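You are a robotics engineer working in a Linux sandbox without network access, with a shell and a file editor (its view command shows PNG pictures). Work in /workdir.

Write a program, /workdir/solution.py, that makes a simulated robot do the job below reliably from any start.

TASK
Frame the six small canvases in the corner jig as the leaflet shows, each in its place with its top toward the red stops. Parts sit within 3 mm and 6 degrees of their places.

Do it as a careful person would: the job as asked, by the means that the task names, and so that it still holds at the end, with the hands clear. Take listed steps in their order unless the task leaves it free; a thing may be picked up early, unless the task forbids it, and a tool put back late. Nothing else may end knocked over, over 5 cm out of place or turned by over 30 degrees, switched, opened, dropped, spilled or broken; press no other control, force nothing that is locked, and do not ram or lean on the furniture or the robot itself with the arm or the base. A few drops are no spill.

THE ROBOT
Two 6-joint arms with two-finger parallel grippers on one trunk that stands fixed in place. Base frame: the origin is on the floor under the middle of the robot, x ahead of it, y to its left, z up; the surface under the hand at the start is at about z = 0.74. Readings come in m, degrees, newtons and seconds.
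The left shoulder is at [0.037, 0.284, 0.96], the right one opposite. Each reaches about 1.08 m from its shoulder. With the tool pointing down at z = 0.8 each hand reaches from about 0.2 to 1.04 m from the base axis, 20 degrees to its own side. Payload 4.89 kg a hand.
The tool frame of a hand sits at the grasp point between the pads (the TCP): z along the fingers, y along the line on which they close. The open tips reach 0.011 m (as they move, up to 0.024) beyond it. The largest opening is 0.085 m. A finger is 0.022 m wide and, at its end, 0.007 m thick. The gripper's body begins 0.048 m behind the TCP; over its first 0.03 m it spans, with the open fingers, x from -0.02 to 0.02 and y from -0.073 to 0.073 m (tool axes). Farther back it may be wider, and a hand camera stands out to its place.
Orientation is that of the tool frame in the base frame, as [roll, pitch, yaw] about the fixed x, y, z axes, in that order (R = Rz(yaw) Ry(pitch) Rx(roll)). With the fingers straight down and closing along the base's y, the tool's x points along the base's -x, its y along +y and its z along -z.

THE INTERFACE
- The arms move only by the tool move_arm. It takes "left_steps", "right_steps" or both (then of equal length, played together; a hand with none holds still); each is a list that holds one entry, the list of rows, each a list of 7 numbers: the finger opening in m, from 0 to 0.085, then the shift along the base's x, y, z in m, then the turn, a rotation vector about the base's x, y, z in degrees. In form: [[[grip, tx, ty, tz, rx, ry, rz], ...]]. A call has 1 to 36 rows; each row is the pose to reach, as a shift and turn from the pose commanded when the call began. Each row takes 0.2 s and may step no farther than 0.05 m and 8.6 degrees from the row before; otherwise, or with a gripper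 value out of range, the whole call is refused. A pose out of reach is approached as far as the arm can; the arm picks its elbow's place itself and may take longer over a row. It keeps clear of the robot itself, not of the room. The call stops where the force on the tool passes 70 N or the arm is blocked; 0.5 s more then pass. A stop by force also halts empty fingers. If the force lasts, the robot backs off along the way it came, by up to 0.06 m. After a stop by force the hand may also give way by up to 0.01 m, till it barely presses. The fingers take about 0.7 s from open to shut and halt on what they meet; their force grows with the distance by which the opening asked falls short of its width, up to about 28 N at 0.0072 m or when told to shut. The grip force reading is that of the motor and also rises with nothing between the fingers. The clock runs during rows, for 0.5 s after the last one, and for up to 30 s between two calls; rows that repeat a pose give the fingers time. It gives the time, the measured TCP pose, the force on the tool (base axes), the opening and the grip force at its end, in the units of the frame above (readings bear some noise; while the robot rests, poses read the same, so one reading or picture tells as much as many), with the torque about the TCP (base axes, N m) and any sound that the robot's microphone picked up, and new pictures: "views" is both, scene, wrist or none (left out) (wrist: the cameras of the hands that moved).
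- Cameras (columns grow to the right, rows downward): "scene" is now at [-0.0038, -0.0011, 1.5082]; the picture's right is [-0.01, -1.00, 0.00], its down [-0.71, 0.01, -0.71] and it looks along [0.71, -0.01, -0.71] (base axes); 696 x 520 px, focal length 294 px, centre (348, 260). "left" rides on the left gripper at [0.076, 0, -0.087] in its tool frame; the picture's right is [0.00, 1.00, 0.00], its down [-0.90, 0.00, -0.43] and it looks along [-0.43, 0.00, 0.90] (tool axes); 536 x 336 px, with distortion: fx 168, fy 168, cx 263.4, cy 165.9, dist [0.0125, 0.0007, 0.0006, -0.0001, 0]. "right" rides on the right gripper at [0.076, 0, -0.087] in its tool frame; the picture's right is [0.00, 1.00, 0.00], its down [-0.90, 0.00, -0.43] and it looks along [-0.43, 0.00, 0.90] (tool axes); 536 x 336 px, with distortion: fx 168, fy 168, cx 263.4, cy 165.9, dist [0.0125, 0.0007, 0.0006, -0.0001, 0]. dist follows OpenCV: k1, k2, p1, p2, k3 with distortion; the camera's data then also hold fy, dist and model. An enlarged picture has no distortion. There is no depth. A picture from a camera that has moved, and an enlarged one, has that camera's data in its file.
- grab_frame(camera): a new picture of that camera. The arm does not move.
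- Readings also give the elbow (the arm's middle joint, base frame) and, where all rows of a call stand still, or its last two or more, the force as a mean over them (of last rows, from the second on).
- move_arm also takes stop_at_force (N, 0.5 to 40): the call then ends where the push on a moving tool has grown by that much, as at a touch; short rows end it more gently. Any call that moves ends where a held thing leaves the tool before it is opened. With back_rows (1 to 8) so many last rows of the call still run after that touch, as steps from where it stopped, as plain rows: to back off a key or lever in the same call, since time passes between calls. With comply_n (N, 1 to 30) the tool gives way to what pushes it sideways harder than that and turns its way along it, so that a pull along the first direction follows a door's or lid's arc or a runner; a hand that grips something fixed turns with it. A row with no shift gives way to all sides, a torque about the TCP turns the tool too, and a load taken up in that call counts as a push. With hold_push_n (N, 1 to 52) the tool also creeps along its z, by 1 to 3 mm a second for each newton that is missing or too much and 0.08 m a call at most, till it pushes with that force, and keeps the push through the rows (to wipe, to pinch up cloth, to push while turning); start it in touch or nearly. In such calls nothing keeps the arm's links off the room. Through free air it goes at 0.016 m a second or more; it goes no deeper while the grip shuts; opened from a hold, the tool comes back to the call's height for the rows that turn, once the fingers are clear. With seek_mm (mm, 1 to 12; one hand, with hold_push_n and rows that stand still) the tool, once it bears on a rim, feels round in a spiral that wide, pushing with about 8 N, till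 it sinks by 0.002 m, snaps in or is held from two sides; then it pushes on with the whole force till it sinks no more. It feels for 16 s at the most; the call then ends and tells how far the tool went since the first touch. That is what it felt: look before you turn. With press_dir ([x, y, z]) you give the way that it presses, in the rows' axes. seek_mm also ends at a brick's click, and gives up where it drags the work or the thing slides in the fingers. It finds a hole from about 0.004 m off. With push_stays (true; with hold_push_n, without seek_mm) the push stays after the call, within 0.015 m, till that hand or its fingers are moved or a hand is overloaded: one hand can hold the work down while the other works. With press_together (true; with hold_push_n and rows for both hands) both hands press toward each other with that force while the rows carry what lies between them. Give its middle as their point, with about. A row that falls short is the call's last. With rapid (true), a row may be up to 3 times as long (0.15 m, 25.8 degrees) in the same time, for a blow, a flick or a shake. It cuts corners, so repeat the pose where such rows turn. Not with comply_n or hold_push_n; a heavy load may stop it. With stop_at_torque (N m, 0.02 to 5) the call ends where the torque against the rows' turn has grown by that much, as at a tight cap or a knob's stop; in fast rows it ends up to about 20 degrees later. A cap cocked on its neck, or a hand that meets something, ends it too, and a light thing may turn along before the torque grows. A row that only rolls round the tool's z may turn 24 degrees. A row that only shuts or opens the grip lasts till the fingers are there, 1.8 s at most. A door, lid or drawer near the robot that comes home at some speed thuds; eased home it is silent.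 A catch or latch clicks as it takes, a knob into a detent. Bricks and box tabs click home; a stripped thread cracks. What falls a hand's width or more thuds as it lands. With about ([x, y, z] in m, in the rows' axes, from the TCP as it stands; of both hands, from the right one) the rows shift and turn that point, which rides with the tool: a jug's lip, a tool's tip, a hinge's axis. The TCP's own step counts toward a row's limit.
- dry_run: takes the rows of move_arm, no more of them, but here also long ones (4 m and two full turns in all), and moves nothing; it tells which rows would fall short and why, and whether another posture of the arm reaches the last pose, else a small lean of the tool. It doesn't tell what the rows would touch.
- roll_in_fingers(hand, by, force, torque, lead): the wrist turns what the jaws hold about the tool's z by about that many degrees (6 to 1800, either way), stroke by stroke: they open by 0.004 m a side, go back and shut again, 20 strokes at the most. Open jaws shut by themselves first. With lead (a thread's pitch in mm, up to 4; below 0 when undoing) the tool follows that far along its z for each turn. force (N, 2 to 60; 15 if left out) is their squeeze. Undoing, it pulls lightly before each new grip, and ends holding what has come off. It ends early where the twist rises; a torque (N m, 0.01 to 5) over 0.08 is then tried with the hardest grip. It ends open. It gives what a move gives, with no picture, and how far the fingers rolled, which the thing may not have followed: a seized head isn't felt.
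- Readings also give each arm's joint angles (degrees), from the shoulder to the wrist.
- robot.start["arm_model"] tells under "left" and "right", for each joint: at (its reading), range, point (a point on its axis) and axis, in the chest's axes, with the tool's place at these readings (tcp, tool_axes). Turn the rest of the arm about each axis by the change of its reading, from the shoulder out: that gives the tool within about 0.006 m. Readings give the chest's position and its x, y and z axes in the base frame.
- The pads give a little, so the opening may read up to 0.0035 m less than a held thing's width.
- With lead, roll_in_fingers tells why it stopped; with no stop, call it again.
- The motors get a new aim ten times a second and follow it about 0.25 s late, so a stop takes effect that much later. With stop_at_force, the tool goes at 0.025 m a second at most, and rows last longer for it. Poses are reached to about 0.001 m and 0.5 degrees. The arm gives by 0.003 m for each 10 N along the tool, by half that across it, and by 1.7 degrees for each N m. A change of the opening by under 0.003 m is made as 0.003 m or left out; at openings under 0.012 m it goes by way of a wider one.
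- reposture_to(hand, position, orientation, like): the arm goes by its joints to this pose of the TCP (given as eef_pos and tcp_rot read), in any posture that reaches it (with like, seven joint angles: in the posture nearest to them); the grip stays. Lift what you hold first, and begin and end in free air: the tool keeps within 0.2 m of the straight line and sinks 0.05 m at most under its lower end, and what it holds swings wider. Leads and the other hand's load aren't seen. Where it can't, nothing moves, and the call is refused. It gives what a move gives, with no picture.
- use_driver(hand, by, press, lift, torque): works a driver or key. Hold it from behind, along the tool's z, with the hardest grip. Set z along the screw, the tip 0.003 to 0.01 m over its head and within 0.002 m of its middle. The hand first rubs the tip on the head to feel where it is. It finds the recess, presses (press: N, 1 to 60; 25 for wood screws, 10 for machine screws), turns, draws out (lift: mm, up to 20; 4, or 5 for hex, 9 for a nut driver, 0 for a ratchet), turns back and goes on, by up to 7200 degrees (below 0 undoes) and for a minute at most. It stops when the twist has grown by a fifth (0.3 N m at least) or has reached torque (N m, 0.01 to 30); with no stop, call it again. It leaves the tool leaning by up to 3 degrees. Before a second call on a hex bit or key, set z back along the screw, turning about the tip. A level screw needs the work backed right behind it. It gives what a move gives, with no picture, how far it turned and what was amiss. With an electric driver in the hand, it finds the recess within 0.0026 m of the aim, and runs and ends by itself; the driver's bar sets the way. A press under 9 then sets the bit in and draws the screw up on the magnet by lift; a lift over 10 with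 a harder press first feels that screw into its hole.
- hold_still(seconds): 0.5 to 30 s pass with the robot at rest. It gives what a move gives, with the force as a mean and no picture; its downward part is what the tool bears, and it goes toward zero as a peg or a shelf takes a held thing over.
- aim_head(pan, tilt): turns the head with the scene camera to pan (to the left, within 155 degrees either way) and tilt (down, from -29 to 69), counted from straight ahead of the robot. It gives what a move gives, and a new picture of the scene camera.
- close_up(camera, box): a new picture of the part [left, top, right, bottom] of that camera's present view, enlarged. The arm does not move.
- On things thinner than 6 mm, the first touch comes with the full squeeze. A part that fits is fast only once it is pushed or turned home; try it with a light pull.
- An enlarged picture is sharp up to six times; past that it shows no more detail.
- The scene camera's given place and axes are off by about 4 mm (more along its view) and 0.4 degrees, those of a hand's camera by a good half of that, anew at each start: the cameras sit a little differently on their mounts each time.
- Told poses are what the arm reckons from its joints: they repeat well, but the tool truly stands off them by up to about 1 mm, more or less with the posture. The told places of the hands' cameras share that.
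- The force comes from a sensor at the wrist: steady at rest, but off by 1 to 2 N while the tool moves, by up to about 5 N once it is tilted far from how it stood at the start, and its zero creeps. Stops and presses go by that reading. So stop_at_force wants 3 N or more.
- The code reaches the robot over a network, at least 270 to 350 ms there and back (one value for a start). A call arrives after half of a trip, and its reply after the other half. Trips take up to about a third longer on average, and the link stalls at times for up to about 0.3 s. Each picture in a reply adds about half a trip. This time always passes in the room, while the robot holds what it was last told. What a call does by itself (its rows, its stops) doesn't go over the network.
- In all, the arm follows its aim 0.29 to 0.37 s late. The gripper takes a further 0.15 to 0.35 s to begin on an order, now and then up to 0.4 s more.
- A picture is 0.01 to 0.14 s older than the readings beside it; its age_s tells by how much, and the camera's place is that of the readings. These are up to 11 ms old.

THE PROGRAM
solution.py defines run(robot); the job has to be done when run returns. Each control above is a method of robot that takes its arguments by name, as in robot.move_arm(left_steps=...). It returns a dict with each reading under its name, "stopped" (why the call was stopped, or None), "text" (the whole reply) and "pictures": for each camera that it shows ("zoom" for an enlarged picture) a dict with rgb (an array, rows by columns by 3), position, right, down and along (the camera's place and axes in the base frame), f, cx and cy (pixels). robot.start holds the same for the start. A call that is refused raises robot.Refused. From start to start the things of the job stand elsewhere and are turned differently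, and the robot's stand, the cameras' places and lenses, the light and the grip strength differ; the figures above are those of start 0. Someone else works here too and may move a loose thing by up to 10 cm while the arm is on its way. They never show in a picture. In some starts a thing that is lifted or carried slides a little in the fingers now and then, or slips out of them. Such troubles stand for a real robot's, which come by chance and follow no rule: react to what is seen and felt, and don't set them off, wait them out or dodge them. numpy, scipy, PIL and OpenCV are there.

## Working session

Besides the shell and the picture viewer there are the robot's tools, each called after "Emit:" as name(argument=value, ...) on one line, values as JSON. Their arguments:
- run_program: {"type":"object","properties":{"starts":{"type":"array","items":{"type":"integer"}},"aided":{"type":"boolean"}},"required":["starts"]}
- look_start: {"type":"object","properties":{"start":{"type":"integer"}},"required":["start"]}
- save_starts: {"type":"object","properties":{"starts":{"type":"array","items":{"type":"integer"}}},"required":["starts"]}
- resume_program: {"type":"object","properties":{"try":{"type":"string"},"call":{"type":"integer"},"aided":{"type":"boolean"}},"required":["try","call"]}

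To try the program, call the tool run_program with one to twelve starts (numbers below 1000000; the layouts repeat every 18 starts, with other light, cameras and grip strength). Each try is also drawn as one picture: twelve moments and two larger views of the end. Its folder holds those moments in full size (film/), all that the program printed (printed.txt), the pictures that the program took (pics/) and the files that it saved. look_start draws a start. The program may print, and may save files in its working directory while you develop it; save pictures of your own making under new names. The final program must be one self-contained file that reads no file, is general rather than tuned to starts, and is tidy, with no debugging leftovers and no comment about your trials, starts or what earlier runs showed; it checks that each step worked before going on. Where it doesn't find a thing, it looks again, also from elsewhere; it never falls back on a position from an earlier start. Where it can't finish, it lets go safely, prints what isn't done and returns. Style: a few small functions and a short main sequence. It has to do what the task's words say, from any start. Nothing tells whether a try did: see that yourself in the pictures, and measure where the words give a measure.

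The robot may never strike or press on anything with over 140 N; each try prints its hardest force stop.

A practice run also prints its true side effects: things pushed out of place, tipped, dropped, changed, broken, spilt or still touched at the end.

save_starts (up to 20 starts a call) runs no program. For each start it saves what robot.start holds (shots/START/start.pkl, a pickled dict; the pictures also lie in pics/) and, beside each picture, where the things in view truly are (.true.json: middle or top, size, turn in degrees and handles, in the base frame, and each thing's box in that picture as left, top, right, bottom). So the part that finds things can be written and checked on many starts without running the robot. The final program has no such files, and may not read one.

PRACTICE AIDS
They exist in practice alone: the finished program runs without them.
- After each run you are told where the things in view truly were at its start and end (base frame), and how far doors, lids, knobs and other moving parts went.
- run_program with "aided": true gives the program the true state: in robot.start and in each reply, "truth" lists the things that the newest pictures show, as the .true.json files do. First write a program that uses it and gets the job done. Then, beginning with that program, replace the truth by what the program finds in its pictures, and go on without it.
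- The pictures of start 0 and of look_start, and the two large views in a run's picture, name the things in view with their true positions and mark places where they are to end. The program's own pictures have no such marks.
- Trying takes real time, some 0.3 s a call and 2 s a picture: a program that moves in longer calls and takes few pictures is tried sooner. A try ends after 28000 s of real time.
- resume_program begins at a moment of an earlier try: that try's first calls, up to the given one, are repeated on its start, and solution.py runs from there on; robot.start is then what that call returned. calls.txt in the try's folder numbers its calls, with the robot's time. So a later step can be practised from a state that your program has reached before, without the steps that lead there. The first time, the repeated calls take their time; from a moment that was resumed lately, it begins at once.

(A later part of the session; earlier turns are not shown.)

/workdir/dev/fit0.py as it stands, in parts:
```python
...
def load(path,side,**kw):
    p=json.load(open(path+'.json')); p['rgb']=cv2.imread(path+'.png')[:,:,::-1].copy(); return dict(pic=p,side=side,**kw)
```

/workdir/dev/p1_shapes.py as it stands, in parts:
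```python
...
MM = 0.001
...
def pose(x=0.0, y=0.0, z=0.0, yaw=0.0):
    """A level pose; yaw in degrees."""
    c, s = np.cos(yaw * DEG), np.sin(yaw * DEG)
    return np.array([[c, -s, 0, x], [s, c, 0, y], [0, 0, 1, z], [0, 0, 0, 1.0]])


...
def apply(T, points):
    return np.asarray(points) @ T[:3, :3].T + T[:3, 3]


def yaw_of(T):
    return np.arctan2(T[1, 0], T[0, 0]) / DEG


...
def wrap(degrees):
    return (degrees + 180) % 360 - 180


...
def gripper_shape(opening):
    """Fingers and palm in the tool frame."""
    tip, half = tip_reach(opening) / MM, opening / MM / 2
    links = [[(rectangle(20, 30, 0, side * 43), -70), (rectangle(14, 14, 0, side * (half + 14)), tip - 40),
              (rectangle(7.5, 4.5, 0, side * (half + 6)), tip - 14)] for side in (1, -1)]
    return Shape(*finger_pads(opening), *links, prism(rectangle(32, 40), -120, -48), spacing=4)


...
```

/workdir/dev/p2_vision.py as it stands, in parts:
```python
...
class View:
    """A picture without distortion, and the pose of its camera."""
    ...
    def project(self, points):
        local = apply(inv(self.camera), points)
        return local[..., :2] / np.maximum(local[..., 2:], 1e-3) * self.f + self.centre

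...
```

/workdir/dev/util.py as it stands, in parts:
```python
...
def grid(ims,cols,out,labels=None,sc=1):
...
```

```bash
cd /workdir/dev; cat p5_task.py dbg.py; cat summ.py show.py data.py util.py t_plan.py
```

```text
# ---------------------------------------------------------------- looking

def box_around(at, kind, margin):
    low, high = kind.shape.corners.min(0) - margin, kind.shape.corners.max(0) + margin
    return apply(at, list(itertools.product(*zip(low, high))))


def table_view(bench):
    corners = itertools.product(*zip(np.r_[bench.low - 0.03, TABLE_Z], np.r_[bench.high + 0.02, TABLE_Z + 0.03]))
    return bench.head.look(np.array(list(corners)), tiles=3)


def measure_room(bench, picture):
    whole = View(picture, bench.head.correction)
    bench.leaflet = fit(whole, LEAFLET, bench.jig @ pose(0.16, 0, -PLATE), leeway(60, 130, rz=8))[0]


def set_up(bench):
    """Finds the table and the jig, and checks the three cameras: those of the hands by their own
    fingers, that of the head by the jig as the hands see it."""
    for arm in bench.arms:
        arm.asked = 0.085
        arm.move(arm.home)
    picture = bench.robot.aim_head(pan=-4, tilt=46)["pictures"]["scene"]
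    bench.head = Camera(bench.robot, "scene", picture)
    bench.low, bench.high = find_table(View(picture))
    overview = table_view(bench)
    bench.jig = find_jig(overview, bench.low, bench.high)[0]
    for arm in bench.arms:
        arm.move(tool_pose(apply(bench.jig, (-0.05, 0, 0.08)), 0))
        pads = Shape(*finger_pads(arm.opening), spacing=1)
        view = arm.look(apply(arm.tool, pads.corners * 1.15))
        view.blockers = []
        arm.camera.calibrate(view, pads, arm.tool, leeway(6, 6, 6, rz=0.8))
        bench.jig, score = fit(arm.look(box_around(bench.jig, JIG, 0.01)), JIG.shape, bench.jig, leeway(25, 25, 1, rz=2))
        arm.move(arm.home)
    bench.head.calibrate(overview, JIG.shape, bench.jig, leeway(0, 0, 8, 1.5, 1.5, 1.2))
    bench.low, bench.high = find_table(overview)
    measure_room(bench, picture)
    take_stock(bench, overview)


def take_stock(bench, view):
    """Finds the parts that are not yet in the frame."""
    bench.parts = [part for part in bench.parts if part.seat]
    view.blockers = [(LEAFLET_SHADE, bench.leaflet)]
    kinds = [seat.kind for seat in SEATS if not bench.in_seat(seat)]
    finder = Finder(view, bench.low - 0.02, bench.high + 0.02)
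    bench.parts += [Part(kind, at) for kind, at in find_parts(view, finder, kinds, [footprint(JIG.shape, bench.jig)])]
    name_canvases(bench, view)


def refit(bench, view, part, span, extra=()):
    return fit(view, part.kind.shape, part.at, span, [*bench.solids(part.at, part), *extra])


def measure_seat(bench, view, move, held):
    """Where the part belongs, going by how the parts that carry it lie now."""
    if not move.seat.supports:
        jig, score = fit(view, JIG.shape, bench.jig, leeway(3, 3, 0.5, rz=0.5), [*bench.solids(bench.jig, move.part)[1:], held])
        return jig @ inv(bench.jig) @ move.goal
    goals = []
    for seat in move.seat.supports:
        support = bench.in_seat(seat)
        others = [solid for solid in bench.solids(support.at, support) if solid[1] is not move.part.at]
        at, score = fit(view, support.kind.shape, support.at, leeway(3, 3, 0.5, rz=1), [*others, held])
        if score < 0.25:
            raise Setback(f"the {seat.name} is not where it was put")
        nominal = bench.jig @ seat.at
        nominal = min(nominal, nominal @ pose(yaw=180), key=lambda n: angle_between(n, at))
        goals.append(untwist(inv(move.goal) @ at @ inv(nominal) @ move.goal))
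    return move.goal @ twist(np.mean(goals, 0))


def measure_hold(arm, view, kind, in_hand):
    """How the part sits in the fingers, as its pose in the tool frame."""
    tips = inv(in_hand) @ pose(z=tip_reach(arm.opening) - 4 * MM)
    at, score = fit(view, kind.gripped, arm.tool @ in_hand, leeway(4, 1, 1, 0.5, 2, 4 if kind is KEY else 1.5), pivot=tips)
    if score < 0.25:
        raise Setback(f"the {kind.name} is not seen in the fingers")
    return inv(arm.tool) @ at


# ---------------------------------------------------------------- handling

def travel(bench, arm, goal, part=None, in_hand=None):
    load = apply(in_hand, part.kind.shape.points[::3]) if part else np.zeros((0, 3))
    arm.move(*route(Obstacles(bench, part), arm, goal, load)[1:])


def park(bench, arms):
    for arm in arms:
        if np.linalg.norm((arm.tool - arm.home)[:3, 3]) > 0.02:
            travel(bench, arm, arm.home)


def take_up(bench, move):
    """Grips the part and lifts it; gives its pose in the tool frame."""
    arm, part, hold = move.arm, move.part, move.hold
    park(bench, [other for other in bench.arms if other is not arm])
    arm.asked = hold.opening
    travel(bench, arm, raised(part.at @ hold.tool, HOVER))
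    view = arm.look(box_around(part.at, part.kind, 0.012))
    at, score = refit(bench, view, part, leeway(10, 10, 1, rz=25 if part.kind is KEY else 6))
    if score < 0.35:
        raise Setback(f"the {part.kind.name} is no longer where it was")
    part.at = at
    grasp = at @ hold.tool
    arm.move(raised(grasp, 0.028))
    if arm.feel(grasp, stride=0.005, force=6):
        raise Setback("the fingers met something")
    arm.move(grasp)
    in_hand = inv(arm.tool) @ at
    arm.set_jaws((hold.grip.width - part.kind.squeeze * (1 if hold.seats else 2.5)) * MM)
    if not hold.grip.width * MM - 0.005 < arm.opening < hold.opening - 0.004:
        raise Setback(f"the {part.kind.name} was not gripped")
    arm.move(raised(arm.tool, HOVER), stride=0.012)
    return in_hand


def let_go(arm, opening):
    arm.set_jaws(opening)
    arm.move(raised(arm.tool, HOVER), stride=0.012)


def set_down(bench, move, in_hand):
    arm, part = move.arm, move.part
    tool = move.goal @ inv(in_hand)
    travel(bench, arm, raised(tool, HOVER), part, in_hand)
    arm.move(raised(tool, 0.012))
    arm.feel(raised(tool, -0.002), stride=0.003, force=4)
    part.at = move.goal
    let_go(arm, move.hold.opening)
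    view = arm.look(box_around(part.at, part.kind, 0.015))
    part.at, score = refit(bench, view, part, leeway(12, 12, 1, rz=abs(move.hold.skew) + 10))
    if score < 0.35:
        raise Setback(f"the {part.kind.name} is not where it was set down")


def put_in(bench, move, in_hand):
    arm, part, seat, goal = move.arm, move.part, move.seat, move.goal
    travel(bench, arm, raised(goal, HOVER) @ inv(in_hand), part, in_hand)
    aside = {KEY: 0.03, CANVAS: 0.05}.get(part.kind, 0)
    obstacles = Obstacles(bench, part)
    places = [raised(goal, 0.034) @ inv(in_hand) @ pose(-share * aside) for share in (1, 0.6, 0.3, 0)]
    arm.move(next((tool for tool in places if obstacles.allow(arm, tool, arm.opening, 0.008)), places[-1]))
    view = arm.look(np.vstack([box_around(goal, part.kind, 0.025), box_around(arm.tool @ in_hand, part.kind, 0.005)]))
    in_hand = measure_hold(arm, view, part.kind, in_hand)
    goal = measure_seat(bench, view, move, (part.kind.shape, arm.tool @ in_hand))
    way = [(2.5, 28), (2.5, 13.5), (0, 13)] if part.kind is SHORT_BAR else [(0, 28), (0, 14)]
    stations = [goal @ pose(0, out * MM, up * MM) for out, up in way] + [raised(goal, seat.drop - 1.5 * MM)]
    arm.move(stations[0] @ inv(in_hand))
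    in_hand = measure_hold(arm, arm.look(box_around(arm.tool @ in_hand, part.kind, 0.008)), part.kind, in_hand)
    arm.feel(*[at @ inv(in_hand) for at in stations[:-1]], stride=0.004, force=8)
    arm.feel(stations[-1] @ inv(in_hand), stride=0.002, force=12)
    part.at, part.seat = goal, seat
    let_go(arm, release_opening(move.hold))
    view = arm.look(box_around(part.at, part.kind, 0.012))
    at, score = refit(bench, view, part, leeway(4, 4, 6, 3, 3, 4))
    report(part, goal, at, score)


def recover(bench):
    for arm in bench.arms:
        if np.linalg.norm((arm.tool - arm.home)[:3, 3]) > 0.02:
            arm.set_jaws(arm.opening + 0.01)
            arm.move(raised(arm.tool, 0.03))
    park(bench, bench.arms)
    take_stock(bench, table_view(bench))


def run(robot):
    bench = Bench(robot)
    set_up(bench)
    setbacks = 0
    for step in STEPS:
        while seats := [seat for seat in step if not bench.in_seat(seat)]:
            try:
                move = next_move(bench, seats)
                in_hand = take_up(bench, move)
                (put_in if move.seat else set_down)(bench, move, in_hand)
            except Setback:
                setbacks += 1
                if setbacks > 6:
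                    raise
                recover(bench)
    park(bench, bench.arms)

# ================= debug hooks
import pickle, sys, time, traceback
np.set_printoptions(suppress=True, precision=2, linewidth=200)
DBG={'n':0,'truth':{},'t':0,'log':[],'fits':[]}
def _fmt(T):
    e=untwist(T); return '[%.1f %.1f %.1f|%.1f %.1f %.1f]'%(*(e[:3]*1000),*(e[3:]/DEG))
class Spy:
    def __init__(s,r): s.r=r; s.start=r.start; s.Refused=r.Refused; s.calls=0
    def __getattr__(s,name):
        def f(**k):
            r=getattr(s.r,name)(**k); s.calls+=1; DBG['t']=r.get('t',DBG['t'])
            if r.get('truth') and r.get('pictures'): DBG['last']=r['truth']; DBG.setdefault('all',[]).extend(r['truth'])
            if name=='move_arm' and (r['stopped'] or 'stop_at_force' in k or 'hold_push_n' in k):
                side='left' if 'left_steps' in k else 'right'
                print('   #%d guard'%s.calls,k.get('stop_at_force'),'z %.4f'%r[side+'_eef_pos'][2],r[side+'_force'],str(r['stopped']).split(':',1)[-1][:32] if r['stopped'] else '', [l for l in r['text'].split('\n') if 'sound' in l.lower() or 'heard' in l.lower()] or '')
            return r
        return f
_fit=fit
def fit(view,shape,guess,span,blockers=(),pivot=np.eye(4)):
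    at,sc=_fit(view,shape,guess,span,blockers,pivot)
    who=sys._getframe(1).f_code.co_name
    if who=='refit': who=sys._getframe(2).f_code.co_name
    if who not in('find_parts','<genexpr>','<listcomp>'):
        DBG['n']+=1
        print('   fit%d'%DBG['n'],who,'%.2f'%sc,_fmt(inv(guess)@at),'f%d'%view.f)
        img=(np.clip(view.rgb/255.*1.2,0,1)**.8*255).astype(np.uint8).copy()
        k=2 if img.shape[1]<700 else 1
        img=cv2.resize(img,None,fx=k,fy=k,interpolation=cv2.INTER_CUBIC)
        p=apply(at,shape.points); p=p[view.shows(p,[(shape,at),*blockers])]
        for x,y in (view.project(p)+.5)*k-.5: cv2.circle(img,(int(x*8+.5),int(y*8+.5)),7,(0,255,0),-1,cv2.LINE_AA,3)
        cv2.imwrite('fit%03d.jpg'%DBG['n'],img[:,:,::-1])
        if who in('take_up','set_down','put_in','check_seated') and shape is CANVAS.shape:
            DBG['fits'].append(dict(who=who,rgb=view.rgb,camera=view.camera,f=view.f,centre=view.centre,at=at,truth=DBG.get('last'),tool=view.blockers[0][1] if view.blockers else None))
    return at,sc
def report(part,goal,at,score): pass
if 'name_canvases' not in globals():
  def name_canvases(bench,view):
    T=[t for t in DBG['all'] if 'canvas' in t.get('name','') and 'centre' in t]
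    for p in bench.parts:
        if p.kind is CANVAS and not p.seat:
            t=min(T[::-1],key=lambda t:np.linalg.norm(p.at[:2,3]-t['centre'][:2])); p.motif=t['name'].split()[0]
            if abs(wrap(yaw_of(p.at)-t['yaw']))>90: p.at=p.at@pose(yaw=180)
_next=next_move
def next_move(bench,seats,*a):
    DBG['bench']=bench; m=_next(bench,seats,*a)
    print('t%d #%d'%(DBG['t'],bench.robot.calls),m.part.motif or m.part.kind.name,m.arm.side,'from',m.part.at[:2,3].round(3).tolist(),'w',m.hold.grip.width,'lean',round(np.arcsin(m.hold.tool[2,0])/DEG),'skew',m.hold.skew,'to',(inv(bench.jig)@m.goal)[:2,3].round(3).tolist(),'' if m.seat else 'STAGE')
    return m
_jaws=Arm.set_jaws
def _sj(self,o):
    was=self.opening; _jaws(self,o)
    if o<was: print('   jaws %.1f asked %.1f F %.1f'%(self.opening*1000,self.asked*1000,self.squeeze))
Arm.set_jaws=_sj
_init=Setback.__init__
def _si(self,*a): Exception.__init__(self,*a); print('   SETBACK',*a)
Setback.__init__=_si
_run=run
def run(robot):
    spy=Spy(robot)
    try: _run(spy)
    except Setback: traceback.print_exc(limit=-2)
    finally:
        pickle.dump(DBG['fits'],open('fits.pkl','wb'))
        if 'bench' in DBG:
            b=DBG['bench']; pickle.dump((b.low,b.high,b.jig,b.leaflet,[(p.kind.name,p.at,p.motif,SEATS.index(p.seat) if p.seat else None) for p in b.parts],[a.tool for a in b.arms]),open('bench.pkl','wb'))
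        if 'bench' in DBG: print('JIG',DBG['bench'].jig[:3,3].round(4).tolist(),round(yaw_of(DBG['bench'].jig),2))
        print(' '*2600+'.')
import sys,glob,re
for d in sorted(glob.glob('/workdir/runs/'+sys.argv[1]+'*')):
    L=open(d+'/printed.txt').read().split('\n'); print('==',d.split('/')[-1]); cur=''
    for i,l in enumerate(L):
        if re.match(r't\d+ #',l): cur=l
        elif 'SETBACK' in l: print(' ',cur[:110],'|',L[i-1].strip()[:70],'|',l.strip()[:110])
        elif l.strip() and not l.startswith('   '): print('  >',l[:200])
import sys,glob; from util import *
d=sorted(glob.glob('/workdir/runs/'+sys.argv[1]+'*'))[-1]; n=sys.argv[3:]
ims=[cv2.imread(f'{d}/fit{int(i):03d}.jpg')[:,:,::-1] for i in n]
ims=[cv2.resize(i,None,fx=800/i.shape[1],fy=800/i.shape[1],interpolation=cv2.INTER_AREA) for i in ims]
grid(ims,2 if len(n)<=4 else 3,'/tmp/g.png',labels=n,sc=float(sys.argv[2]))
import pickle, glob, json, numpy as np
def survey(s):
    D=pickle.load(open(glob.glob(f'/workdir/runs/00[67]_start{s}/survey.pkl')[0],'rb'))
    T={(t['name'],tuple(t['centre'])):t for t in D['truth'] if 'size' in t}
    D['truth']=list(T.values()); return D
import numpy as np, cv2, pickle
def bright(i,g=1.5):
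    return (np.clip(i/255.*g,0,1)**0.75*255).astype(np.uint8)
def grid(ims,cols,out,labels=None,sc=1):
    if sc!=1: ims=[cv2.resize(i,None,fx=sc,fy=sc,interpolation=cv2.INTER_AREA if sc<1 else cv2.INTER_CUBIC) for i in ims]
    h=max(i.shape[0] for i in ims); w=max(i.shape[1] for i in ims)
    rows=(len(ims)+cols-1)//cols
    G=np.zeros((rows*h,cols*w,3),np.uint8)
    for k,i in enumerate(ims):
        G[k//cols*h:k//cols*h+i.shape[0],k%cols*w:k%cols*w+i.shape[1]]=i
        if labels: cv2.putText(G,str(labels[k]),(k%cols*w+3,k//cols*h+14),0,0.5,(255,255,0),1)
    cv2.imwrite(out,G[:,:,::-1])
import time, sys, pickle, os
exec(''.join(open(f).read() for f in ('p1_shapes.py','p2_vision.py','p3_arm.py','p4_plan.py')))
from data import *
class R: start=pickle.load(open('/workdir/shots/0/start.pkl','rb'))
def bench_for(s):
    f=f'/tmp/bench{s}.pkl'
    if not os.path.exists(f):
        D=survey(s); full=View(D['full']); v=View(stitch(D['tiles']))
        low,high=find_table(full); jig,_=find_jig(v,low,high); lf,_=fit(full,LEAFLET,jig@pose(.16,0,-PLATE),leeway(70,130,rz=8))
        v.blockers=[(LEAFLET_SHADE,lf)]
        F=find_parts(v,Finder(v,low-.03,high+.03),[q.kind for q in SEATS],[footprint(JIG.shape,jig)])
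        P=[]
        for k,at in F:
            t=min(D['truth'],key=lambda t:np.linalg.norm(at[:2,3]-t['centre'][:2])); m=None
            if k is CANVAS:
                m=t['name'].split()[0]
                if abs(wrap(yaw_of(at)-t['yaw']))>90: at=at@pose(yaw=180)
            at[2,3]=TABLE_Z; P.append((k.name,at,m))
        pickle.dump((low,high,jig,lf,P),open(f,'wb'))
    b=Bench(R); b.low,b.high,b.jig,b.leaflet,P=pickle.load(open(f,'rb'))
    K={k.name:k for k in (LONG_BAR,SHORT_BAR,KEY,BATTEN,CANVAS)}
    b.parts=[Part(K[n],at,m) for n,at,m in P]
    for a in b.arms: a.tool=a.home
    return b
def simulate(b,verbose=False):
    log=[]
    for step in STEPS:
        for _ in range(12):
            seats=[q for q in step if not b.in_seat(q)]
            if not seats: break
            try: m=next_move(b,seats)
            except Setback as e:
                log.append('FAIL '+str(e)+str([p.at[:2,3].round(3) for p in b.parts if not p.seat and any(q.takes(p) for q in seats)])); break
            a=m.arm; g,a.opening=m.part.at@m.hold.tool,m.hold.opening; lean=round(np.arcsin(m.hold.tool[2,0])/DEG); tag=''
            for o in b.arms:
                if o is not a: o.tool=o.home
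            try:
                r=route(Obstacles(b),a,raised(g,HOVER)); a.tool=raised(g,HOVER); a.opening=m.hold.grip.width*MM
                r2=route(Obstacles(b,m.part),a,raised(m.goal@m.hold.tool,HOVER),apply(inv(m.hold.tool),m.part.kind.shape.points[::3]))
                tag='v'*(len(r2)-3)
            except Setback as e: tag='NOROUTE'
            a.tool=raised(m.goal@m.hold.tool,HOVER); m.part.at=m.goal; m.part.seat=m.seat
            log.append((m.part.motif or m.part.kind.name)[:3]+a.side[0].upper()+('%+d'%lean if lean else '')+('s%d'%m.hold.skew if m.hold.skew else '')+tag+('' if m.seat else '>'))
    return log
if __name__=='__main__':
    for s in map(int,sys.argv[1:]):
        b=bench_for(s); t0=time.time(); log=simulate(b); print(s,round(time.time()-t0),'leaf',(inv(b.jig)@b.leaflet)[0,3].round(3),' '.join(log),flush=True)
```

```bash
cd /workdir/dev; python3 summ.py 012; ls /workdir/runs; cat /workdir/runs/012_start5/printed.txt | cut -c1-150 | head -330
```

```text
== 012_start0
  t29 #14 long bar left from [0.709, 0.084] w 10 lean 0 skew 0 to [-0.079, 0.0]  | jaws 0.0 asked 0.0 F 22.5 | SETBACK the long bar was not gripped
  > JIG [0.7653, -0.1038, 0.7493] 0.24
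== 012_start5
  t128 #66 short bar left from [0.803, 0.159] w 10 lean 0 skew 0 to [-0.0, 0.095]  | fit22 take_up 0.08 [1.7 -13.5 -0.0|0.0 0.0 5.9] f225 | SETBACK the short bar is no longer where it was
  > JIG [0.7652, -0.1546, 0.7485] 0.14
== 012_start9
  > JIG [0.7647, -0.1056, 0.7492] 0.02
002_start0
003_start1
003_start1006
003_start2
003_start22
003_start3
003_start41
004_start0
005_start0
006_start0
006_start1
006_start2
006_start3
006_start4
006_start5
006_start6
006_start7
006_start8
007_start10
007_start11
007_start12
007_start13
007_start14
007_start15
007_start16
007_start17
007_start9
008_start0
009_start0
010_start0
011_start0
012_start0
012_start5
012_start9
   fit1 calibrate 0.62 [-1.8 -0.2 0.9|-0.0 0.0 0.0] f360
   fit2 set_up 0.73 [14.5 5.7 -0.4|0.0 0.0 0.1] f222
   fit3 calibrate 0.65 [1.9 1.0 -2.4|-0.0 0.0 0.0] f358
   fit4 set_up 0.72 [-1.4 0.1 -0.1|0.0 0.0 0.1] f222
   fit5 calibrate 0.77 [-10.4 -6.5 -4.0|-0.2 0.5 -0.3] f1039
   fit6 measure_room 0.85 [17.6 -0.1 0.0|0.0 0.0 -0.3] f287
t30 #14 long bar left from [0.698, 0.04] w 10 lean 0 skew 0 to [-0.079, 0.0] 
   fit7 take_up 0.86 [-0.7 -0.2 1.0|0.0 0.0 0.0] f203
   #18 guard 6 z 0.7745 [0.5, -0.2, 0.3]  
   jaws 9.9 asked 0.0 F 37.3
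   fit8 measure_hold 0.73 [0.6 -0.8 -0.1|0.1 -0.2 0.3] f182
   fit9 measure_seat 0.66 [1.4 -1.1 0.7|0.0 0.0 -0.0] f182
   fit10 measure_hold 0.70 [-0.4 -0.0 0.3|-0.2 0.8 -0.3] f180
   #27 guard 8 z 0.7979 [0.2, -0.2, -0.7]  
   #28 guard 12 z 0.7848 [-0.2, 0.6, 2.4]  
   fit11 put_in 0.69 [-0.8 -0.4 -1.3|-0.7 0.5 0.0] f202
t68 #31 long bar right from [0.712, -0.353] w 10 lean 0 skew 0 to [0.079, 0.0] 
   fit12 take_up 0.82 [0.7 0.3 0.5|0.0 0.0 0.1] f202
   #36 guard 6 z 0.7754 [-0.2, 0.2, -0.1]  
   jaws 9.9 asked 0.0 F 37.8
   fit13 measure_hold 0.76 [-2.6 1.1 -0.5|0.1 -0.0 -0.1] f181
   fit14 measure_seat 0.70 [0.8 0.6 0.1|0.0 0.0 -0.0] f181
   fit15 measure_hold 0.76 [0.4 0.1 -0.3|0.1 -0.2 0.1] f178
   #45 guard 8 z 0.7984 [0.8, -0.4, -0.5]  
   #46 guard 12 z 0.7841 [0.9, 0.1, 2.7]  
   fit16 put_in 0.75 [-0.2 -0.1 0.3|0.1 -0.2 -0.3] f202
t101 #49 short bar right from [0.731, -0.417] w 10 lean 0 skew 0 to [0.0, -0.095] 
   fit17 take_up 0.72 [1.2 0.2 0.4|0.0 0.0 0.1] f223
   #53 guard 6 z 0.7756 [0.6, 0.2, -1.0]  
   jaws 9.9 asked 0.0 F 37.9
   fit18 measure_hold 0.67 [-0.1 0.2 0.1|-0.1 0.2 0.1] f187
   fit19 measure_seat 0.73 [-0.1 -0.4 0.4|0.0 0.0 -0.1] f187
   fit20 measure_hold 0.67 [-0.1 0.2 0.1|-0.1 0.2 0.0] f183
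   #62 guard 8 z 0.7975 [0.4, -0.4, -0.8]  
   #63 guard 12 z 0.7844 [1.5, -0.4, 3.9]  
   fit21 put_in 0.68 [0.2 -0.5 0.2|0.5 -0.7 0.2] f222
t128 #66 short bar left from [0.803, 0.159] w 10 lean 0 skew 0 to [-0.0, 0.095] 
   fit22 take_up 0.08 [1.7 -13.5 -0.0|0.0 0.0 5.9] f225
   SETBACK the short bar is no longer where it was
t144 #75 short bar left from [0.787, 0.185] w 10 lean 0 skew 0 to [-0.0, 0.095] 
   fit23 take_up 0.82 [-1.7 0.2 0.6|0.0 0.0 -0.1] f223
   #79 guard 6 z 0.7756 [-0.1, -0.1, -0.1]  
   jaws 9.9 asked 0.0 F 37.5
   fit24 measure_hold 0.73 [0.9 -1.1 0.1|-0.2 0.4 -0.2] f187
   fit25 measure_seat 0.81 [-0.1 -1.6 0.1|0.0 0.0 -0.0] f187
   fit26 measure_hold 0.72 [0.1 -0.3 -0.0|-0.1 0.1 0.0] f184
   #88 guard 8 z 0.7957 [-0.2, 0.5, -0.8]  
   #89 guard 12 z 0.7872 [0.1, 0.1, -0.9]  the force on the tool changed b 
   fit27 put_in 0.75 [0.4 -0.6 -1.4|-1.2 0.0 0.3] f227
t184 #92 bow tie key left from [0.813, 0.228] w 13.6 lean 0 skew 0 to [-0.071, 0.087] 
   fit28 take_up 0.70 [-2.7 -0.5 0.0|0.0 0.0 -1.2] f832
   #96 guard 6 z 0.7707 [0.0, 0.3, 0.0]  
   jaws 13.4 asked 0.0 F 38.0
   fit29 measure_hold 0.71 [1.2 -0.2 -0.1|0.3 -0.0 -0.4] f420
   fit30 measure_seat 0.63 [0.1 1.4 -0.4|0.0 0.0 -0.2] f420
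   fit31 measure_seat 0.61 [0.8 1.7 -0.0|0.0 0.0 0.4] f420
   fit32 measure_hold 0.69 [0.7 -0.1 -0.3|0.1 -0.9 0.3] f765
   #105 guard 8 z 0.7946 [0.1, 0.0, 0.0]  
   #106 guard 12 z 0.7875 [-2.1, 1.1, 8.2]  
   fit33 put_in 0.65 [-0.5 -0.7 0.6|0.5 -0.9 1.1] f844
t214 #109 bow tie key right from [0.65, -0.592] w 13.6 lean 27 skew 0 to [-0.063, -0.244] STAGE
   fit34 take_up 0.74 [0.5 -0.8 -0.2|0.0 0.0 -0.7] f930
   #114 guard 6 z 0.7682 [2.1, -0.4, 1.2]  
   jaws 13.4 asked 0.0 F 38.0
   #120 guard 4 z 0.7682 [1.3, -0.9, 2.2]  the force on the tool changed b 
   fit35 set_down 0.76 [0.6 -2.3 0.3|0.0 0.0 -0.8] f834
t242 #123 bow tie key right from [0.705, -0.397] w 13.6 lean 0 skew 0 to [-0.071, -0.087] 
   fit36 take_up 0.70 [0.5 2.1 -0.1|0.0 0.0 0.2] f833
   #127 guard 6 z 0.7711 [0.2, -0.2, -0.2]  
   jaws 13.4 asked 0.0 F 37.6
   fit37 measure_hold 0.65 [-0.5 -0.3 0.4|0.0 0.4 0.1] f423
   fit38 measure_seat 0.67 [0.6 2.4 -0.2|0.0 0.0 -0.0] f423
   fit39 measure_seat 0.61 [-0.0 -0.3 -0.0|0.0 0.0 0.1] f423
   fit40 measure_hold 0.61 [0.2 0.0 -0.4|0.2 -0.4 -0.1] f765
   #136 guard 8 z 0.7939 [0.4, -0.4, -0.4]  
   #137 guard 12 z 0.7873 [-0.2, -0.7, 0.4]  the force on the tool changed b 
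   fit41 put_in 0.57 [-0.2 -0.5 5.8|7.9 3.3 3.0] f871
t270 #140 bow tie key right from [0.742, -0.577] w 24 lean 21 skew 0 to [-0.023, -0.284] STAGE
   fit42 take_up 0.66 [0.9 0.4 -0.4|0.0 0.0 -0.5] f997
   #144 guard 6 z 0.7675 [1.6, -0.4, 1.4]  
   jaws 24.0 asked 0.0 F 38.2
   #150 guard 4 z 0.7680 [1.4, -0.4, 2.0]  the force on the tool changed b 
   fit43 set_down 0.74 [1.6 -0.4 0.1|0.0 0.0 -0.7] f962
t294 #153 bow tie key right from [0.745, -0.439] w 13.6 lean 0 skew 0 to [0.071, -0.087] 
   fit44 take_up 0.67 [-1.3 -0.7 0.2|0.0 0.0 0.1] f833
   #157 guard 6 z 0.7716 [0.0, -0.3, 0.0]  
   jaws 13.4 asked 0.0 F 37.7
   fit45 measure_hold 0.70 [-0.1 -1.0 -0.9|-0.1 0.9 0.3] f423
   fit46 measure_seat 0.73 [0.5 0.2 -0.1|0.0 0.0 -0.0] f423
   fit47 measure_seat 0.66 [-1.1 -0.2 -0.1|0.0 0.0 0.1] f423
   fit48 measure_hold 0.61 [0.3 -0.3 -0.1|-0.2 -0.3 -0.1] f765
   #166 guard 8 z 0.7942 [0.7, 0.0, 0.0]  
   #167 guard 12 z 0.7839 [0.5, 1.1, -0.1]  
   fit49 put_in 0.65 [-0.8 -0.2 0.2|0.5 -0.4 -0.0] f858
t322 #170 bow tie key left from [0.964, 0.124] w 24 lean -12 skew 0 to [0.038, 0.195] STAGE
   fit50 take_up 0.63 [2.2 -2.6 0.4|0.0 0.0 -0.1] f899
   #175 guard 6 z 0.7679 [0.6, 0.5, 1.1]  
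   jaws 24.0 asked 0.0 F 38.2
   #181 guard 4 z 0.7679 [0.8, 0.3, 1.6]  the force on the tool changed b 
   fit51 set_down 0.62 [0.5 -0.7 0.4|0.0 0.0 0.4] f785
t350 #184 bow tie key right from [0.804, 0.041] w 13.6 lean 0 skew 0 to [0.071, 0.087] 
   fit52 take_up 0.69 [-0.3 0.2 -0.0|0.0 0.0 0.0] f845
   #189 guard 6 z 0.7716 [0.7, -0.3, -0.5]  
   jaws 13.4 asked 0.0 F 37.3
   fit53 measure_hold 0.71 [-1.8 -0.2 -0.7|-0.1 0.3 -0.3] f426
   fit54 measure_seat 0.58 [1.2 -1.2 -0.0|0.0 0.0 0.1] f426
   fit55 measure_seat 0.70 [-0.7 1.4 0.0|0.0 0.0 -0.1] f426
   fit56 measure_hold 0.70 [0.2 0.6 0.2|0.1 -0.2 0.3] f765
   #198 guard 8 z 0.7938 [0.7, 0.5, 0.0]  
   #199 guard 12 z 0.7825 [0.9, 0.8, -0.6]  
   fit57 put_in 0.76 [-0.1 0.5 0.3|-1.0 -0.5 0.3] f844
t385 #202 batten left from [0.726, 0.376] w 49.4 lean 0 skew 0 to [-0.042, 0.0] 
   fit58 take_up 0.73 [2.2 0.0 1.2|0.0 0.0 0.0] f215
   #207 guard 6 z 0.7652 [0.2, 0.5, 1.0]  
   jaws 49.3 asked 41.4 F 36.9
   fit59 measure_hold 0.69 [-0.3 1.6 -0.7|0.1 -0.8 -0.3] f185
   fit60 measure_seat 0.77 [1.3 0.9 -0.2|0.0 0.0 0.1] f185
   fit61 measure_seat 0.86 [0.0 2.1 0.1|0.0 0.0 0.0] f185
   fit62 measure_hold 0.69 [0.3 -0.1 -0.0|0.1 0.2 0.1] f181
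   #216 guard 8 z 0.7962 [0.2, 0.2, 0.3]  
   #217 guard 12 z 0.7824 [-0.4, 2.2, 4.8]  
   fit63 put_in 0.67 [0.2 0.9 0.6|0.2 -0.4 -0.3] f215
t419 #220 batten right from [0.742, -0.517] w 29.4 lean 6 skew 0 to [-0.023, -0.324] STAGE
   fit64 take_up 0.78 [0.6 0.7 -0.2|0.0 0.0 -0.0] f327
   #225 guard 6 z 0.7731 [0.8, 0.1, 0.6]  
   jaws 29.1 asked 0.0 F 38.0
   #231 guard 4 z 0.7733 [0.8, 0.7, 1.1]  the force on the tool changed b 
   fit65 set_down 0.78 [1.0 -0.6 0.1|0.0 0.0 -0.1] f310
t447 #234 batten right from [0.744, -0.48] w 49.4 lean 0 skew 0 to [0.042, 0.0] 
   fit66 take_up 0.70 [-1.1 -0.7 0.2|0.0 0.0 0.1] f216
   #238 guard 6 z 0.7647 [0.3, -0.3, 0.6]  
   jaws 49.3 asked 41.4 F 37.0
   fit67 measure_hold 0.68 [0.6 -1.7 -1.5|-0.0 0.1 -0.5] f184
   fit68 measure_seat 0.80 [-0.7 1.8 0.0|0.0 0.0 0.1] f184
   fit69 measure_seat 0.59 [-2.3 -0.3 0.4|0.0 0.0 0.1] f184
   fit70 measure_hold 0.68 [0.4 -0.1 0.1|-0.1 0.1 -0.0] f181
   #247 guard 8 z 0.7965 [0.2, 0.8, 0.2]  
   #248 guard 12 z 0.7828 [0.3, 0.7, 2.2]  
   fit71 put_in 0.73 [-0.0 -0.0 -0.1|0.1 0.1 -0.1] f217
t476 #251 zebra right from [0.938, -0.414] w 50 lean 0 skew 0 to [0.042, 0.0] 
   fit72 take_up 0.87 [0.8 0.1 -1.1|0.0 0.0 0.1] f507
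   #255 guard 6 z 0.7629 [0.7, -0.2, 0.4]  
   jaws 49.3 asked 48.8 F 1.1
   fit73 measure_hold 0.76 [0.1 0.1 0.1|0.1 0.1 0.4] f228
   fit74 measure_seat 0.69 [-1.1 0.9 0.2|0.0 0.0 -0.1] f228
   fit75 measure_hold 0.71 [0.0 -1.3 0.4|-0.3 0.2 -0.1] f447
   #264 guard 8 z 0.8040 [0.4, -0.1, 0.3]  
   #265 guard 12 z 0.7895 [-0.9, 0.1, 2.4]  
   fit76 put_in 0.90 [-0.1 0.9 -1.9|0.3 0.1 -0.1] f507
t503 #268 ladybird right from [0.639, 0.148] w 50 lean 0 skew 0 to [0.042, -0.066] 
   fit77 take_up 0.82 [0.8 0.0 0.6|0.0 0.0 0.0] f512
   #272 guard 6 z 0.7630 [0.7, 0.0, -0.2]  
   jaws 49.3 asked 48.8 F 0.9
   fit78 measure_hold 0.80 [-0.7 1.9 0.3|0.7 0.0 0.4] f225
   fit79 measure_seat 0.73 [-1.1 0.3 0.2|0.0 0.0 -0.1] f225
   fit80 measure_hold 0.66 [0.1 -0.3 0.2|0.3 0.0 -0.1] f444
   #281 guard 8 z 0.8031 [0.6, 0.8, 0.0]  
   #282 guard 12 z 0.7870 [0.1, -0.2, -0.2]  
   fit81 put_in 0.87 [0.4 -0.3 -2.0|0.5 0.2 0.2] f503
t530 #285 dandelion right from [1.029, -0.511] w 50 lean -30 skew 30 to [0.117, -0.205] STAGE
   fit82 take_up 0.68 [0.8 1.7 -1.2|0.0 0.0 0.3] f411
   #289 guard 6 z 0.7616 [1.6, -0.1, 1.9]  
   jaws 52.8 asked 47.0 F 27.4
   #295 guard 4 z 0.7686 [1.1, -0.2, 3.5]  the force on the tool changed b 
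   fit83 set_down 0.82 [1.7 1.7 -1.0|0.0 0.0 16.1] f375
t553 #298 dandelion right from [0.881, -0.361] w 50 lean 0 skew 0 to [0.042, 0.066] 
   fit84 take_up 0.84 [-0.3 -0.0 -0.8|0.0 0.0 -0.1] f512
   #302 guard 6 z 0.7621 [0.6, 0.3, 0.0]  
   jaws 49.3 asked 48.8 F 0.5
   fit85 measure_hold 0.78 [-0.2 1.7 0.9|0.2 -0.0 0.2] f230
   fit86 measure_seat 0.69 [-1.5 0.1 -0.1|0.0 0.0 -0.2] f230
   fit87 measure_hold 0.67 [-0.4 -0.0 0.3|0.8 0.0 -0.0] f444
   #311 guard 8 z 0.8034 [-0.1, 0.6, 0.3]  
   #312 guard 12 z 0.7883 [0.0, 0.1, 1.9]  
   fit88 put_in 0.69 [-0.0 -0.3 -1.4|1.9 -0.1 0.2] f507
t580 #315 leopard left from [0.897, 0.294] w 50 lean 0 skew 0 to [-0.042, 0.066] 
   fit89 take_up 0.85 [0.7 0.3 0.9|0.0 0.0 0.1] f507
   #320 guard 6 z 0.7631 [0.1, 0.0, 0.8]  
   jaws 49.3 asked 48.8 F 1.7
   fit90 measure_hold 0.81 [-0.3 0.3 0.6|1.8 -0.0 0.1] f226
   fit91 measure_seat 0.74 [-0.8 0.5 -0.2|0.0 0.0 -0.3] f226
   fit92 measure_hold 0.69 [0.4 0.1 0.1|-0.2 0.1 -0.1] f443
   #329 guard 8 z 0.8024 [0.0, 0.2, 0.7]  
   #330 guard 12 z 0.7881 [-0.6, 1.0, 4.3]  
   fit93 put_in 0.88 [-0.4 0.6 -1.6|0.8 0.3 -0.0] f502
t613 #333 ginkgo right from [0.906, -0.537] w 70 lean -15 skew 0 to [0.097, -0.265] STAGE
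   fit94 take_up 0.74 [-1.2 -1.7 -0.5|0.0 0.0 -0.3] f575
   #338 guard 6 z 0.7584 [0.8, 0.3, 1.0]  
   jaws 67.8 asked 67.0 F 4.4
   #344 guard 4 z 0.7594 [1.1, -0.1, 1.6]  the force on the tool changed b 
   fit95 set_down 0.70 [-0.0 0.4 -1.4|0.0 0.0 0.5] f526
t640 #347 ginkgo right from [0.863, -0.419] w 50 lean 0 skew 0 to [-0.042, 0.0] 
   fit96 take_up 0.90 [1.2 1.3 -0.5|0.0 0.0 -0.0] f507
   #351 guard 6 z 0.7634 [0.9, 0.4, 0.8]  
   jaws 49.3 asked 48.8 F 1.3
   fit97 measure_hold 0.75 [0.3 -0.3 0.9|1.1 -0.0 0.2] f225
   fit98 measure_seat 0.68 [-0.3 -0.1 0.3|0.0 0.0 -0.2] f225
   fit99 measure_hold 0.66 [-0.4 -0.2 -0.3|0.7 0.0 0.1] f436
   #360 guard 8 z 0.8022 [0.2, 0.4, -0.4]  
   #361 guard 12 z 0.7879 [0.9, 0.4, 0.6]  
   fit100 put_in 0.70 [0.1 -0.8 -1.2|1.6 0.3 -0.2] f502
t668 #364 knot left from [0.886, 0.069] w 50 lean 0 skew 0 to [0.078, 0.195] STAGE
   fit101 take_up 0.80 [0.9 2.3 -0.8|0.0 0.0 0.2] f512
   #369 guard 6 z 0.7622 [-0.1, 0.1, 1.0]  
   jaws 49.3 asked 48.8 F 0.8
   #375 guard 4 z 0.7631 [-0.3, 0.5, 2.6]  
   fit102 set_down 0.82 [-1.1 0.7 -1.1|0.0 0.0 0.0] f473
t695 #378 knot right from [0.844, 0.042] w 50 lean 0 skew 0 to [-0.042, -0.066] 
   fit103 take_up 0.87 [0.4 -0.7 -0.6|0.0 0.0 0.1] f512
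   #383 guard 6 z 0.7631 [0.0, 0.6, 0.3]  
   jaws 49.3 asked 48.8 F 1.2
   fit104 measure_hold 0.79 [-0.3 0.4 0.4|0.1 0.0 0.0] f225
   fit105 measure_seat 0.71 [-0.1 -0.1 -0.1|0.0 0.0 -0.2] f225
   fit106 measure_hold 0.67 [0.2 -0.0 -0.0|0.9 0.0 -0.1] f447
   #392 guard 8 z 0.8030 [0.1, 0.3, -0.2]  
   #393 guard 12 z 0.7886 [-0.1, -0.1, 3.2]  
   fit107 put_in 0.61 [0.1 -0.7 -0.6|-1.5 -0.1 -0.3] f502
JIG [0.7652, -0.1546, 0.7485] 0.14
                                                                                                                                                      
```

```bash
cd /workdir/dev; python3 show.py 012_start5 1 38 39 40 41; grep -n "long bar left" -A6 /workdir/runs/012_start0/printed.txt | head -30 | cut -c1-150
```

```text
7:t29 #14 long bar left from [0.709, 0.084] w 10 lean 0 skew 0 to [-0.079, 0.0] 
8-   fit7 take_up 0.82 [-0.8 0.4 -0.4|0.0 0.0 -0.2] f203
9-   #18 guard 6 z 0.7761 [0.0, -0.2, 0.3]  
10-   jaws 0.0 asked 0.0 F 22.5
11-   SETBACK the long bar was not gripped
12:t59 #26 long bar left from [0.675, 0.111] w 10 lean 0 skew 0 to [-0.079, 0.0] 
13-   fit8 take_up 0.80 [-0.4 0.3 -0.0|0.0 0.0 -0.2] f203
14-   #30 guard 6 z 0.7756 [-0.7, 0.2, 0.5]  
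15-   jaws 10.1 asked 0.0 F 27.7
16-   fit9 measure_hold 0.68 [-1.1 0.6 -0.6|0.2 0.2 -0.3] f181
17-   fit10 measure_seat 0.71 [-0.3 -0.9 0.2|0.0 0.0 -0.3] f181
18-   fit11 measure_hold 0.66 [0.4 0.1 -0.1|0.0 0.3 -0.2] f179
```

View /tmp/g.png

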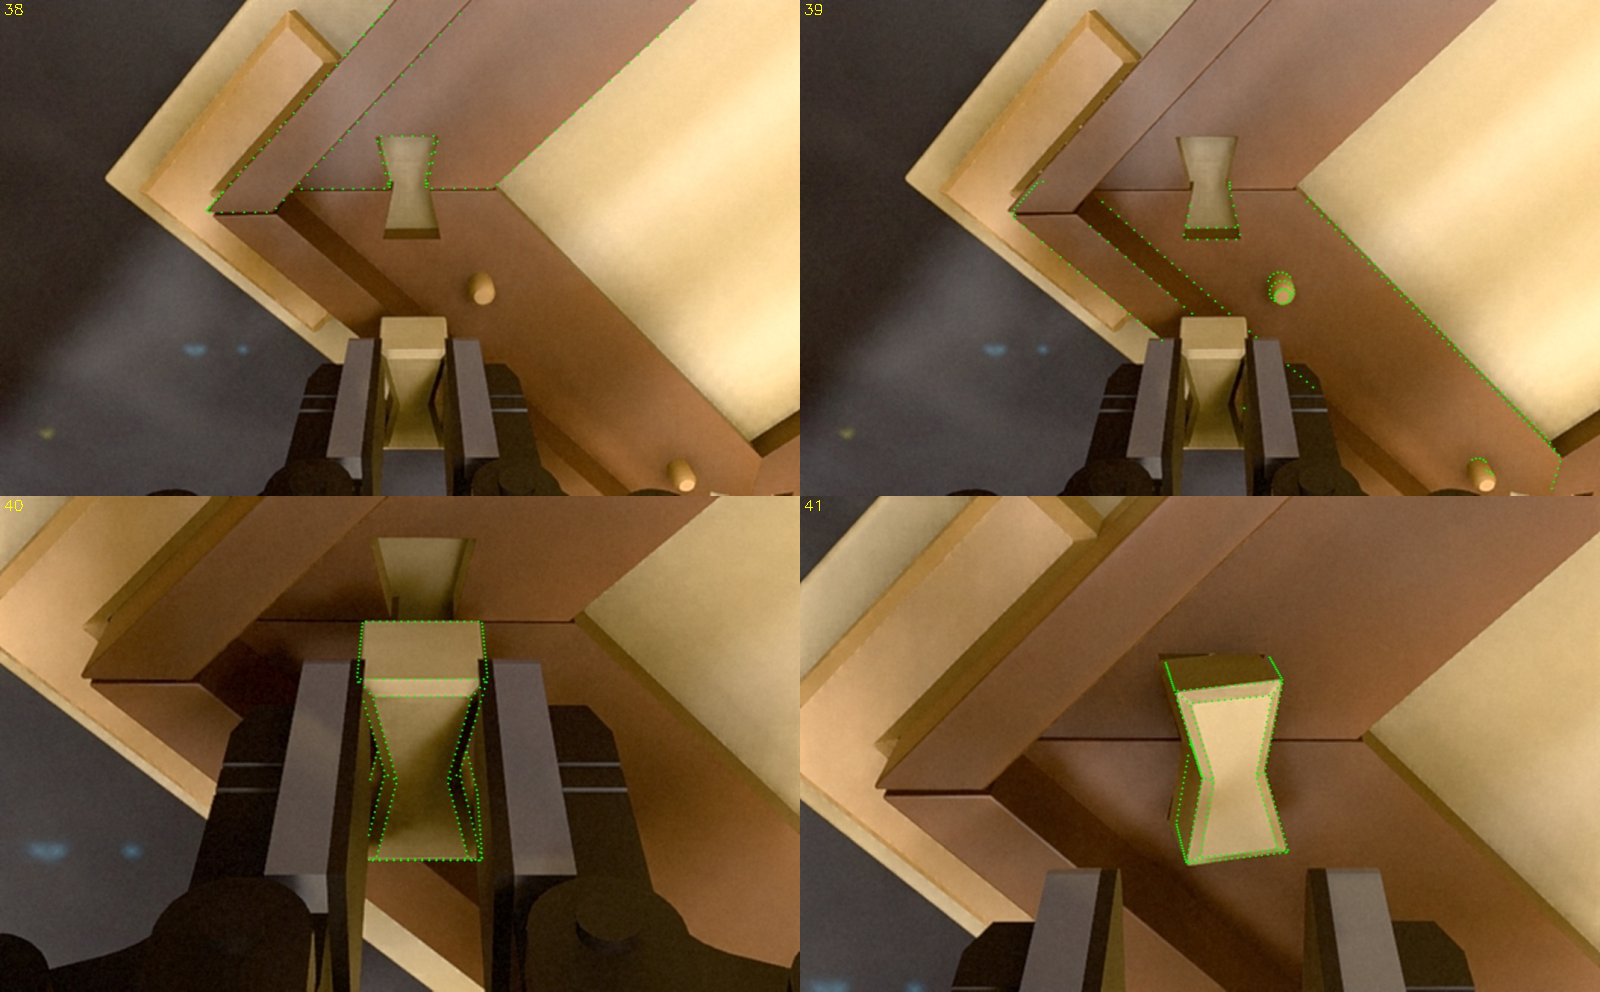

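```bash
cd /workdir/dev; sed -n 130,142p /workdir/runs/012_start5/calls.txt | cut -c1-220; cat > /workdir/solution.py <<'E'
def run(robot):
    s=robot.start
    print(s['right_eef_pos'],s['right_force'],s['right_gripper_width'])
    r=robot.move_arm(right_steps=[[[0,0,0,0,0,0,0]]*2],hold_push_n=8,seek_mm=3)
    print(r['text'][:900])
    r=robot.move_arm(right_steps=[[[0.0176,0,0,0,0,0,0]]*2])
    r=robot.move_arm(right_steps=[[[0.0176,0,0,0.012*i,0,0,0] for i in (1,2,3,4)]],views='wrist')
    print(r['right_eef_pos'])
E
```

```text
130 257.2 s move_arm
131 259.1 s move_arm
132 260.3 s move_arm
133 260.6 s close_up
134 262.1 s move_arm
135 262.4 s close_up
136 264.6 s move_arm
137 267.1 s move_arm
138 268.6 s move_arm
139 270.4 s move_arm
140 270.7 s close_up
141 277.1 s move_arm
142 277.4 s close_up
```

Emit:
resume_program(try="012_start5", call=137, aided=true)

```text
start 5: the program ran to its end; ended at 274 s after 3 calls; force stops 0; side effects: none; picture: runs/013_start5/film.png
truly, at the start (base frame, m): long frame bar middle [0.697, 0.039, 0.752], turned 8.0 degrees; short frame bar middle [0.804, 0.159, 0.752], turned 6.0 degrees; long frame bar middle [0.711, -0.353, 0.752], turned -2.0 degrees; short frame bar middle [0.73, -0.417, 0.752], turned 0.0 degrees; bow tie key middle [0.649, -0.592, 0.747], turned -59.0 degrees; bow tie key middle [0.742, -0.578, 0.747], turned -160.0 degrees; bow tie key middle [0.966, 0.124, 0.747], turned 45.0 degrees; bow tie key middle [0.815, 0.228, 0.747], turned -13.0 degrees; mounting batten middle [0.728, 0.376, 0.748], turned 9.0 degrees; mounting batten middle [0.741, -0.517, 0.748], turned 3.0 degrees; dandelion canvas middle [1.028, -0.512, 0.751], turned 179.0 degrees; zebra canvas middle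 [0.938, -0.415, 0.748], turned -84.0 degrees; ladybird canvas middle [0.638, 0.148, 0.751], turned -123.0 degrees; leopard canvas middle [0.898, 0.293, 0.748], turned -32.0 degrees; ginkgo canvas middle [0.905, -0.537, 0.748], turned -60.0 degrees; knot canvas middle [0.888, 0.068, 0.75], turned -70.0 degrees
truly, at the end (base frame, m): long frame bar middle [0.686, -0.155, 0.761], turned -90.0 degrees; short frame bar middle [0.765, -0.06, 0.761], turned 180.0 degrees; long frame bar middle [0.844, -0.155, 0.761], turned 90.0 degrees; short frame bar middle [0.765, -0.25, 0.761], turned 0.0 degrees; bow tie key middle [0.694, -0.242, 0.756], turned -44.0 degrees; bow tie key middle [0.742, -0.578, 0.747], turned -160.0 degrees; bow tie key middle [0.966, 0.124, 0.747], turned 45.0 degrees; bow tie key middle [0.694, -0.068, 0.756], turned 46.0 degrees; mounting batten middle [0.728, 0.376, 0.748], turned 9.0 degrees; mounting batten middle [0.741, -0.517, 0.748], turned 3.0 degrees; dandelion canvas middle [1.028, -0.512, 0.751], turned 179.0 degrees; zebra canvas middle [0.938, -0.415, 0.748], turned -84.0 degrees; ladybird canvas middle [0.638, 0.148, 0.751], turned -123.0 degrees; leopard canvas middle [0.898, 0.293, 0.748], turned -32.0 degrees; ginkgo canvas middle [0.905, -0.537, 0.748], turned -60.0 degrees; knot canvas middle [0.888, 0.068, 0.75], turned -70.0 degrees
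[0.6936, -0.2414, 0.7873] [-0.2, -0.7, 0.4] 0.0134
t: 269.7
left_eef_pos: [0.4498, 0.3998, 1.2701]
left_tcp_rot: [-179.9, 0.1, -179.7]
left_force: [0.0, -0.1, 0.0]
left_mean force: [0.02, 0.01, 0.02]
left_moment: [0.05, 0.0, 0.0]
left_gripper_width: 0.0179
left_grip_force: 0.1
left_joint angles: [-17.2, -13.6, 0.0, 82.9, 69.3, 89.9, -16.9]
left_elbow: [-0.0339, 0.384, 1.373]
right_eef_pos: [0.6936, -0.2415, 0.781]
right_tcp_rot: [-179.9, -0.1, 135.5]
right_force: [0.0, -0.7, 0.5]
right_mean force: [-1.12, -0.74, 5.05]
right_moment: [0.06, 0.06, 0.03]
right_gripper_width: 0.0134
right_grip_force: 38.0
right_joint angles: [4.0, 38.1, 0.0, 95.7, 133.7, 90.0, 48.5]
right_elbow: [0.3208, -0.3949, 1.2951]
right joints allow a turn about the tool's z of: [120.0, -220.0]
the right tool went since the first touch: [0.0001, -0.0001, -0.006]
chest position: [0.0001, -0.0001, 0.9601]
chest axes: [[1.0, 0.0, 0.0], [0.0, 1.0, 0.0], [0.0, 0.0, 1.0]]
he
[0.6935, -0.2413, 0.8291]
```

```bash
cd /workdir/dev
cat > t_rect.py <<'E'
import sys,pickle,glob
exec(''.join(open(f).read() for f in ('p1_shapes.py','p2_vision.py')))
from util import *
def mk(d):
    v=View(dict(position=d['camera'][:3,3],right=d['camera'][:3,0],down=d['camera'][:3,1],along=d['camera'][:3,2],rgb=d['rgb'],f=d['f'],cx=d['centre'][0]+.5,cy=d['centre'][1]+.5))
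    if d['tool'] is not None: v.blockers=[(gripper_shape(0.059),d['tool'])]
    return v
def wrist_samples(pats):
    out=[]
    for f in sorted(sum([glob.glob(f'/workdir/runs/{p}*/fits.pkl') for p in pats],[])):
        for d in pickle.load(open(f,'rb')):
            T=[t for t in d['truth'] or [] if 'canvas' in t.get('name','') and 'centre' in t]
            if not T: continue
            t=min(T,key=lambda t:np.linalg.norm(d['at'][:2,3]-t['centre'][:2]))
            if np.linalg.norm(d['at'][:2,3]-t['centre'][:2])>.01: continue
            at=d['at']
            if abs(wrap(yaw_of(at)-t['yaw']))>90: at=at@pose(yaw=180)
            out.append((t['name'].split()[0],d['who'],mk(d),at))
    return out
def rect(v,at,z=0.014,k=4):
    xs=(np.arange(-28*k,28*k)+.5)/k*MM; ys=-(np.arange(-38*k,38*k)+.5)/k*MM
    P=np.stack(np.broadcast_arrays(xs[None,:],ys[:,None],z),-1)
    return cv2.remap(v.rgb,np.float32(v.project(apply(at,P))),None,cv2.INTER_CUBIC)
if __name__=='__main__':
    S=wrist_samples(['011','012']); ims=[];lab=[]
    for m in ('dandelion','zebra','ladybird','leopard','ginkgo','knot'):
        L=[s for s in S if s[0]==m][:8]
        ims+=[rect(s[2],s[3]) for s in L]+[np.zeros((10,10,3),np.uint8)]*(8-len(L)); lab+=[s[1] for s in L]+['']*(8-len(L))
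    grid(ims,8,'/tmp/g.png',lab,sc=0.85)
E
OMP_NUM_THREADS=1 timeout 200 python3 t_rect.py
```

```text
(no output)
```

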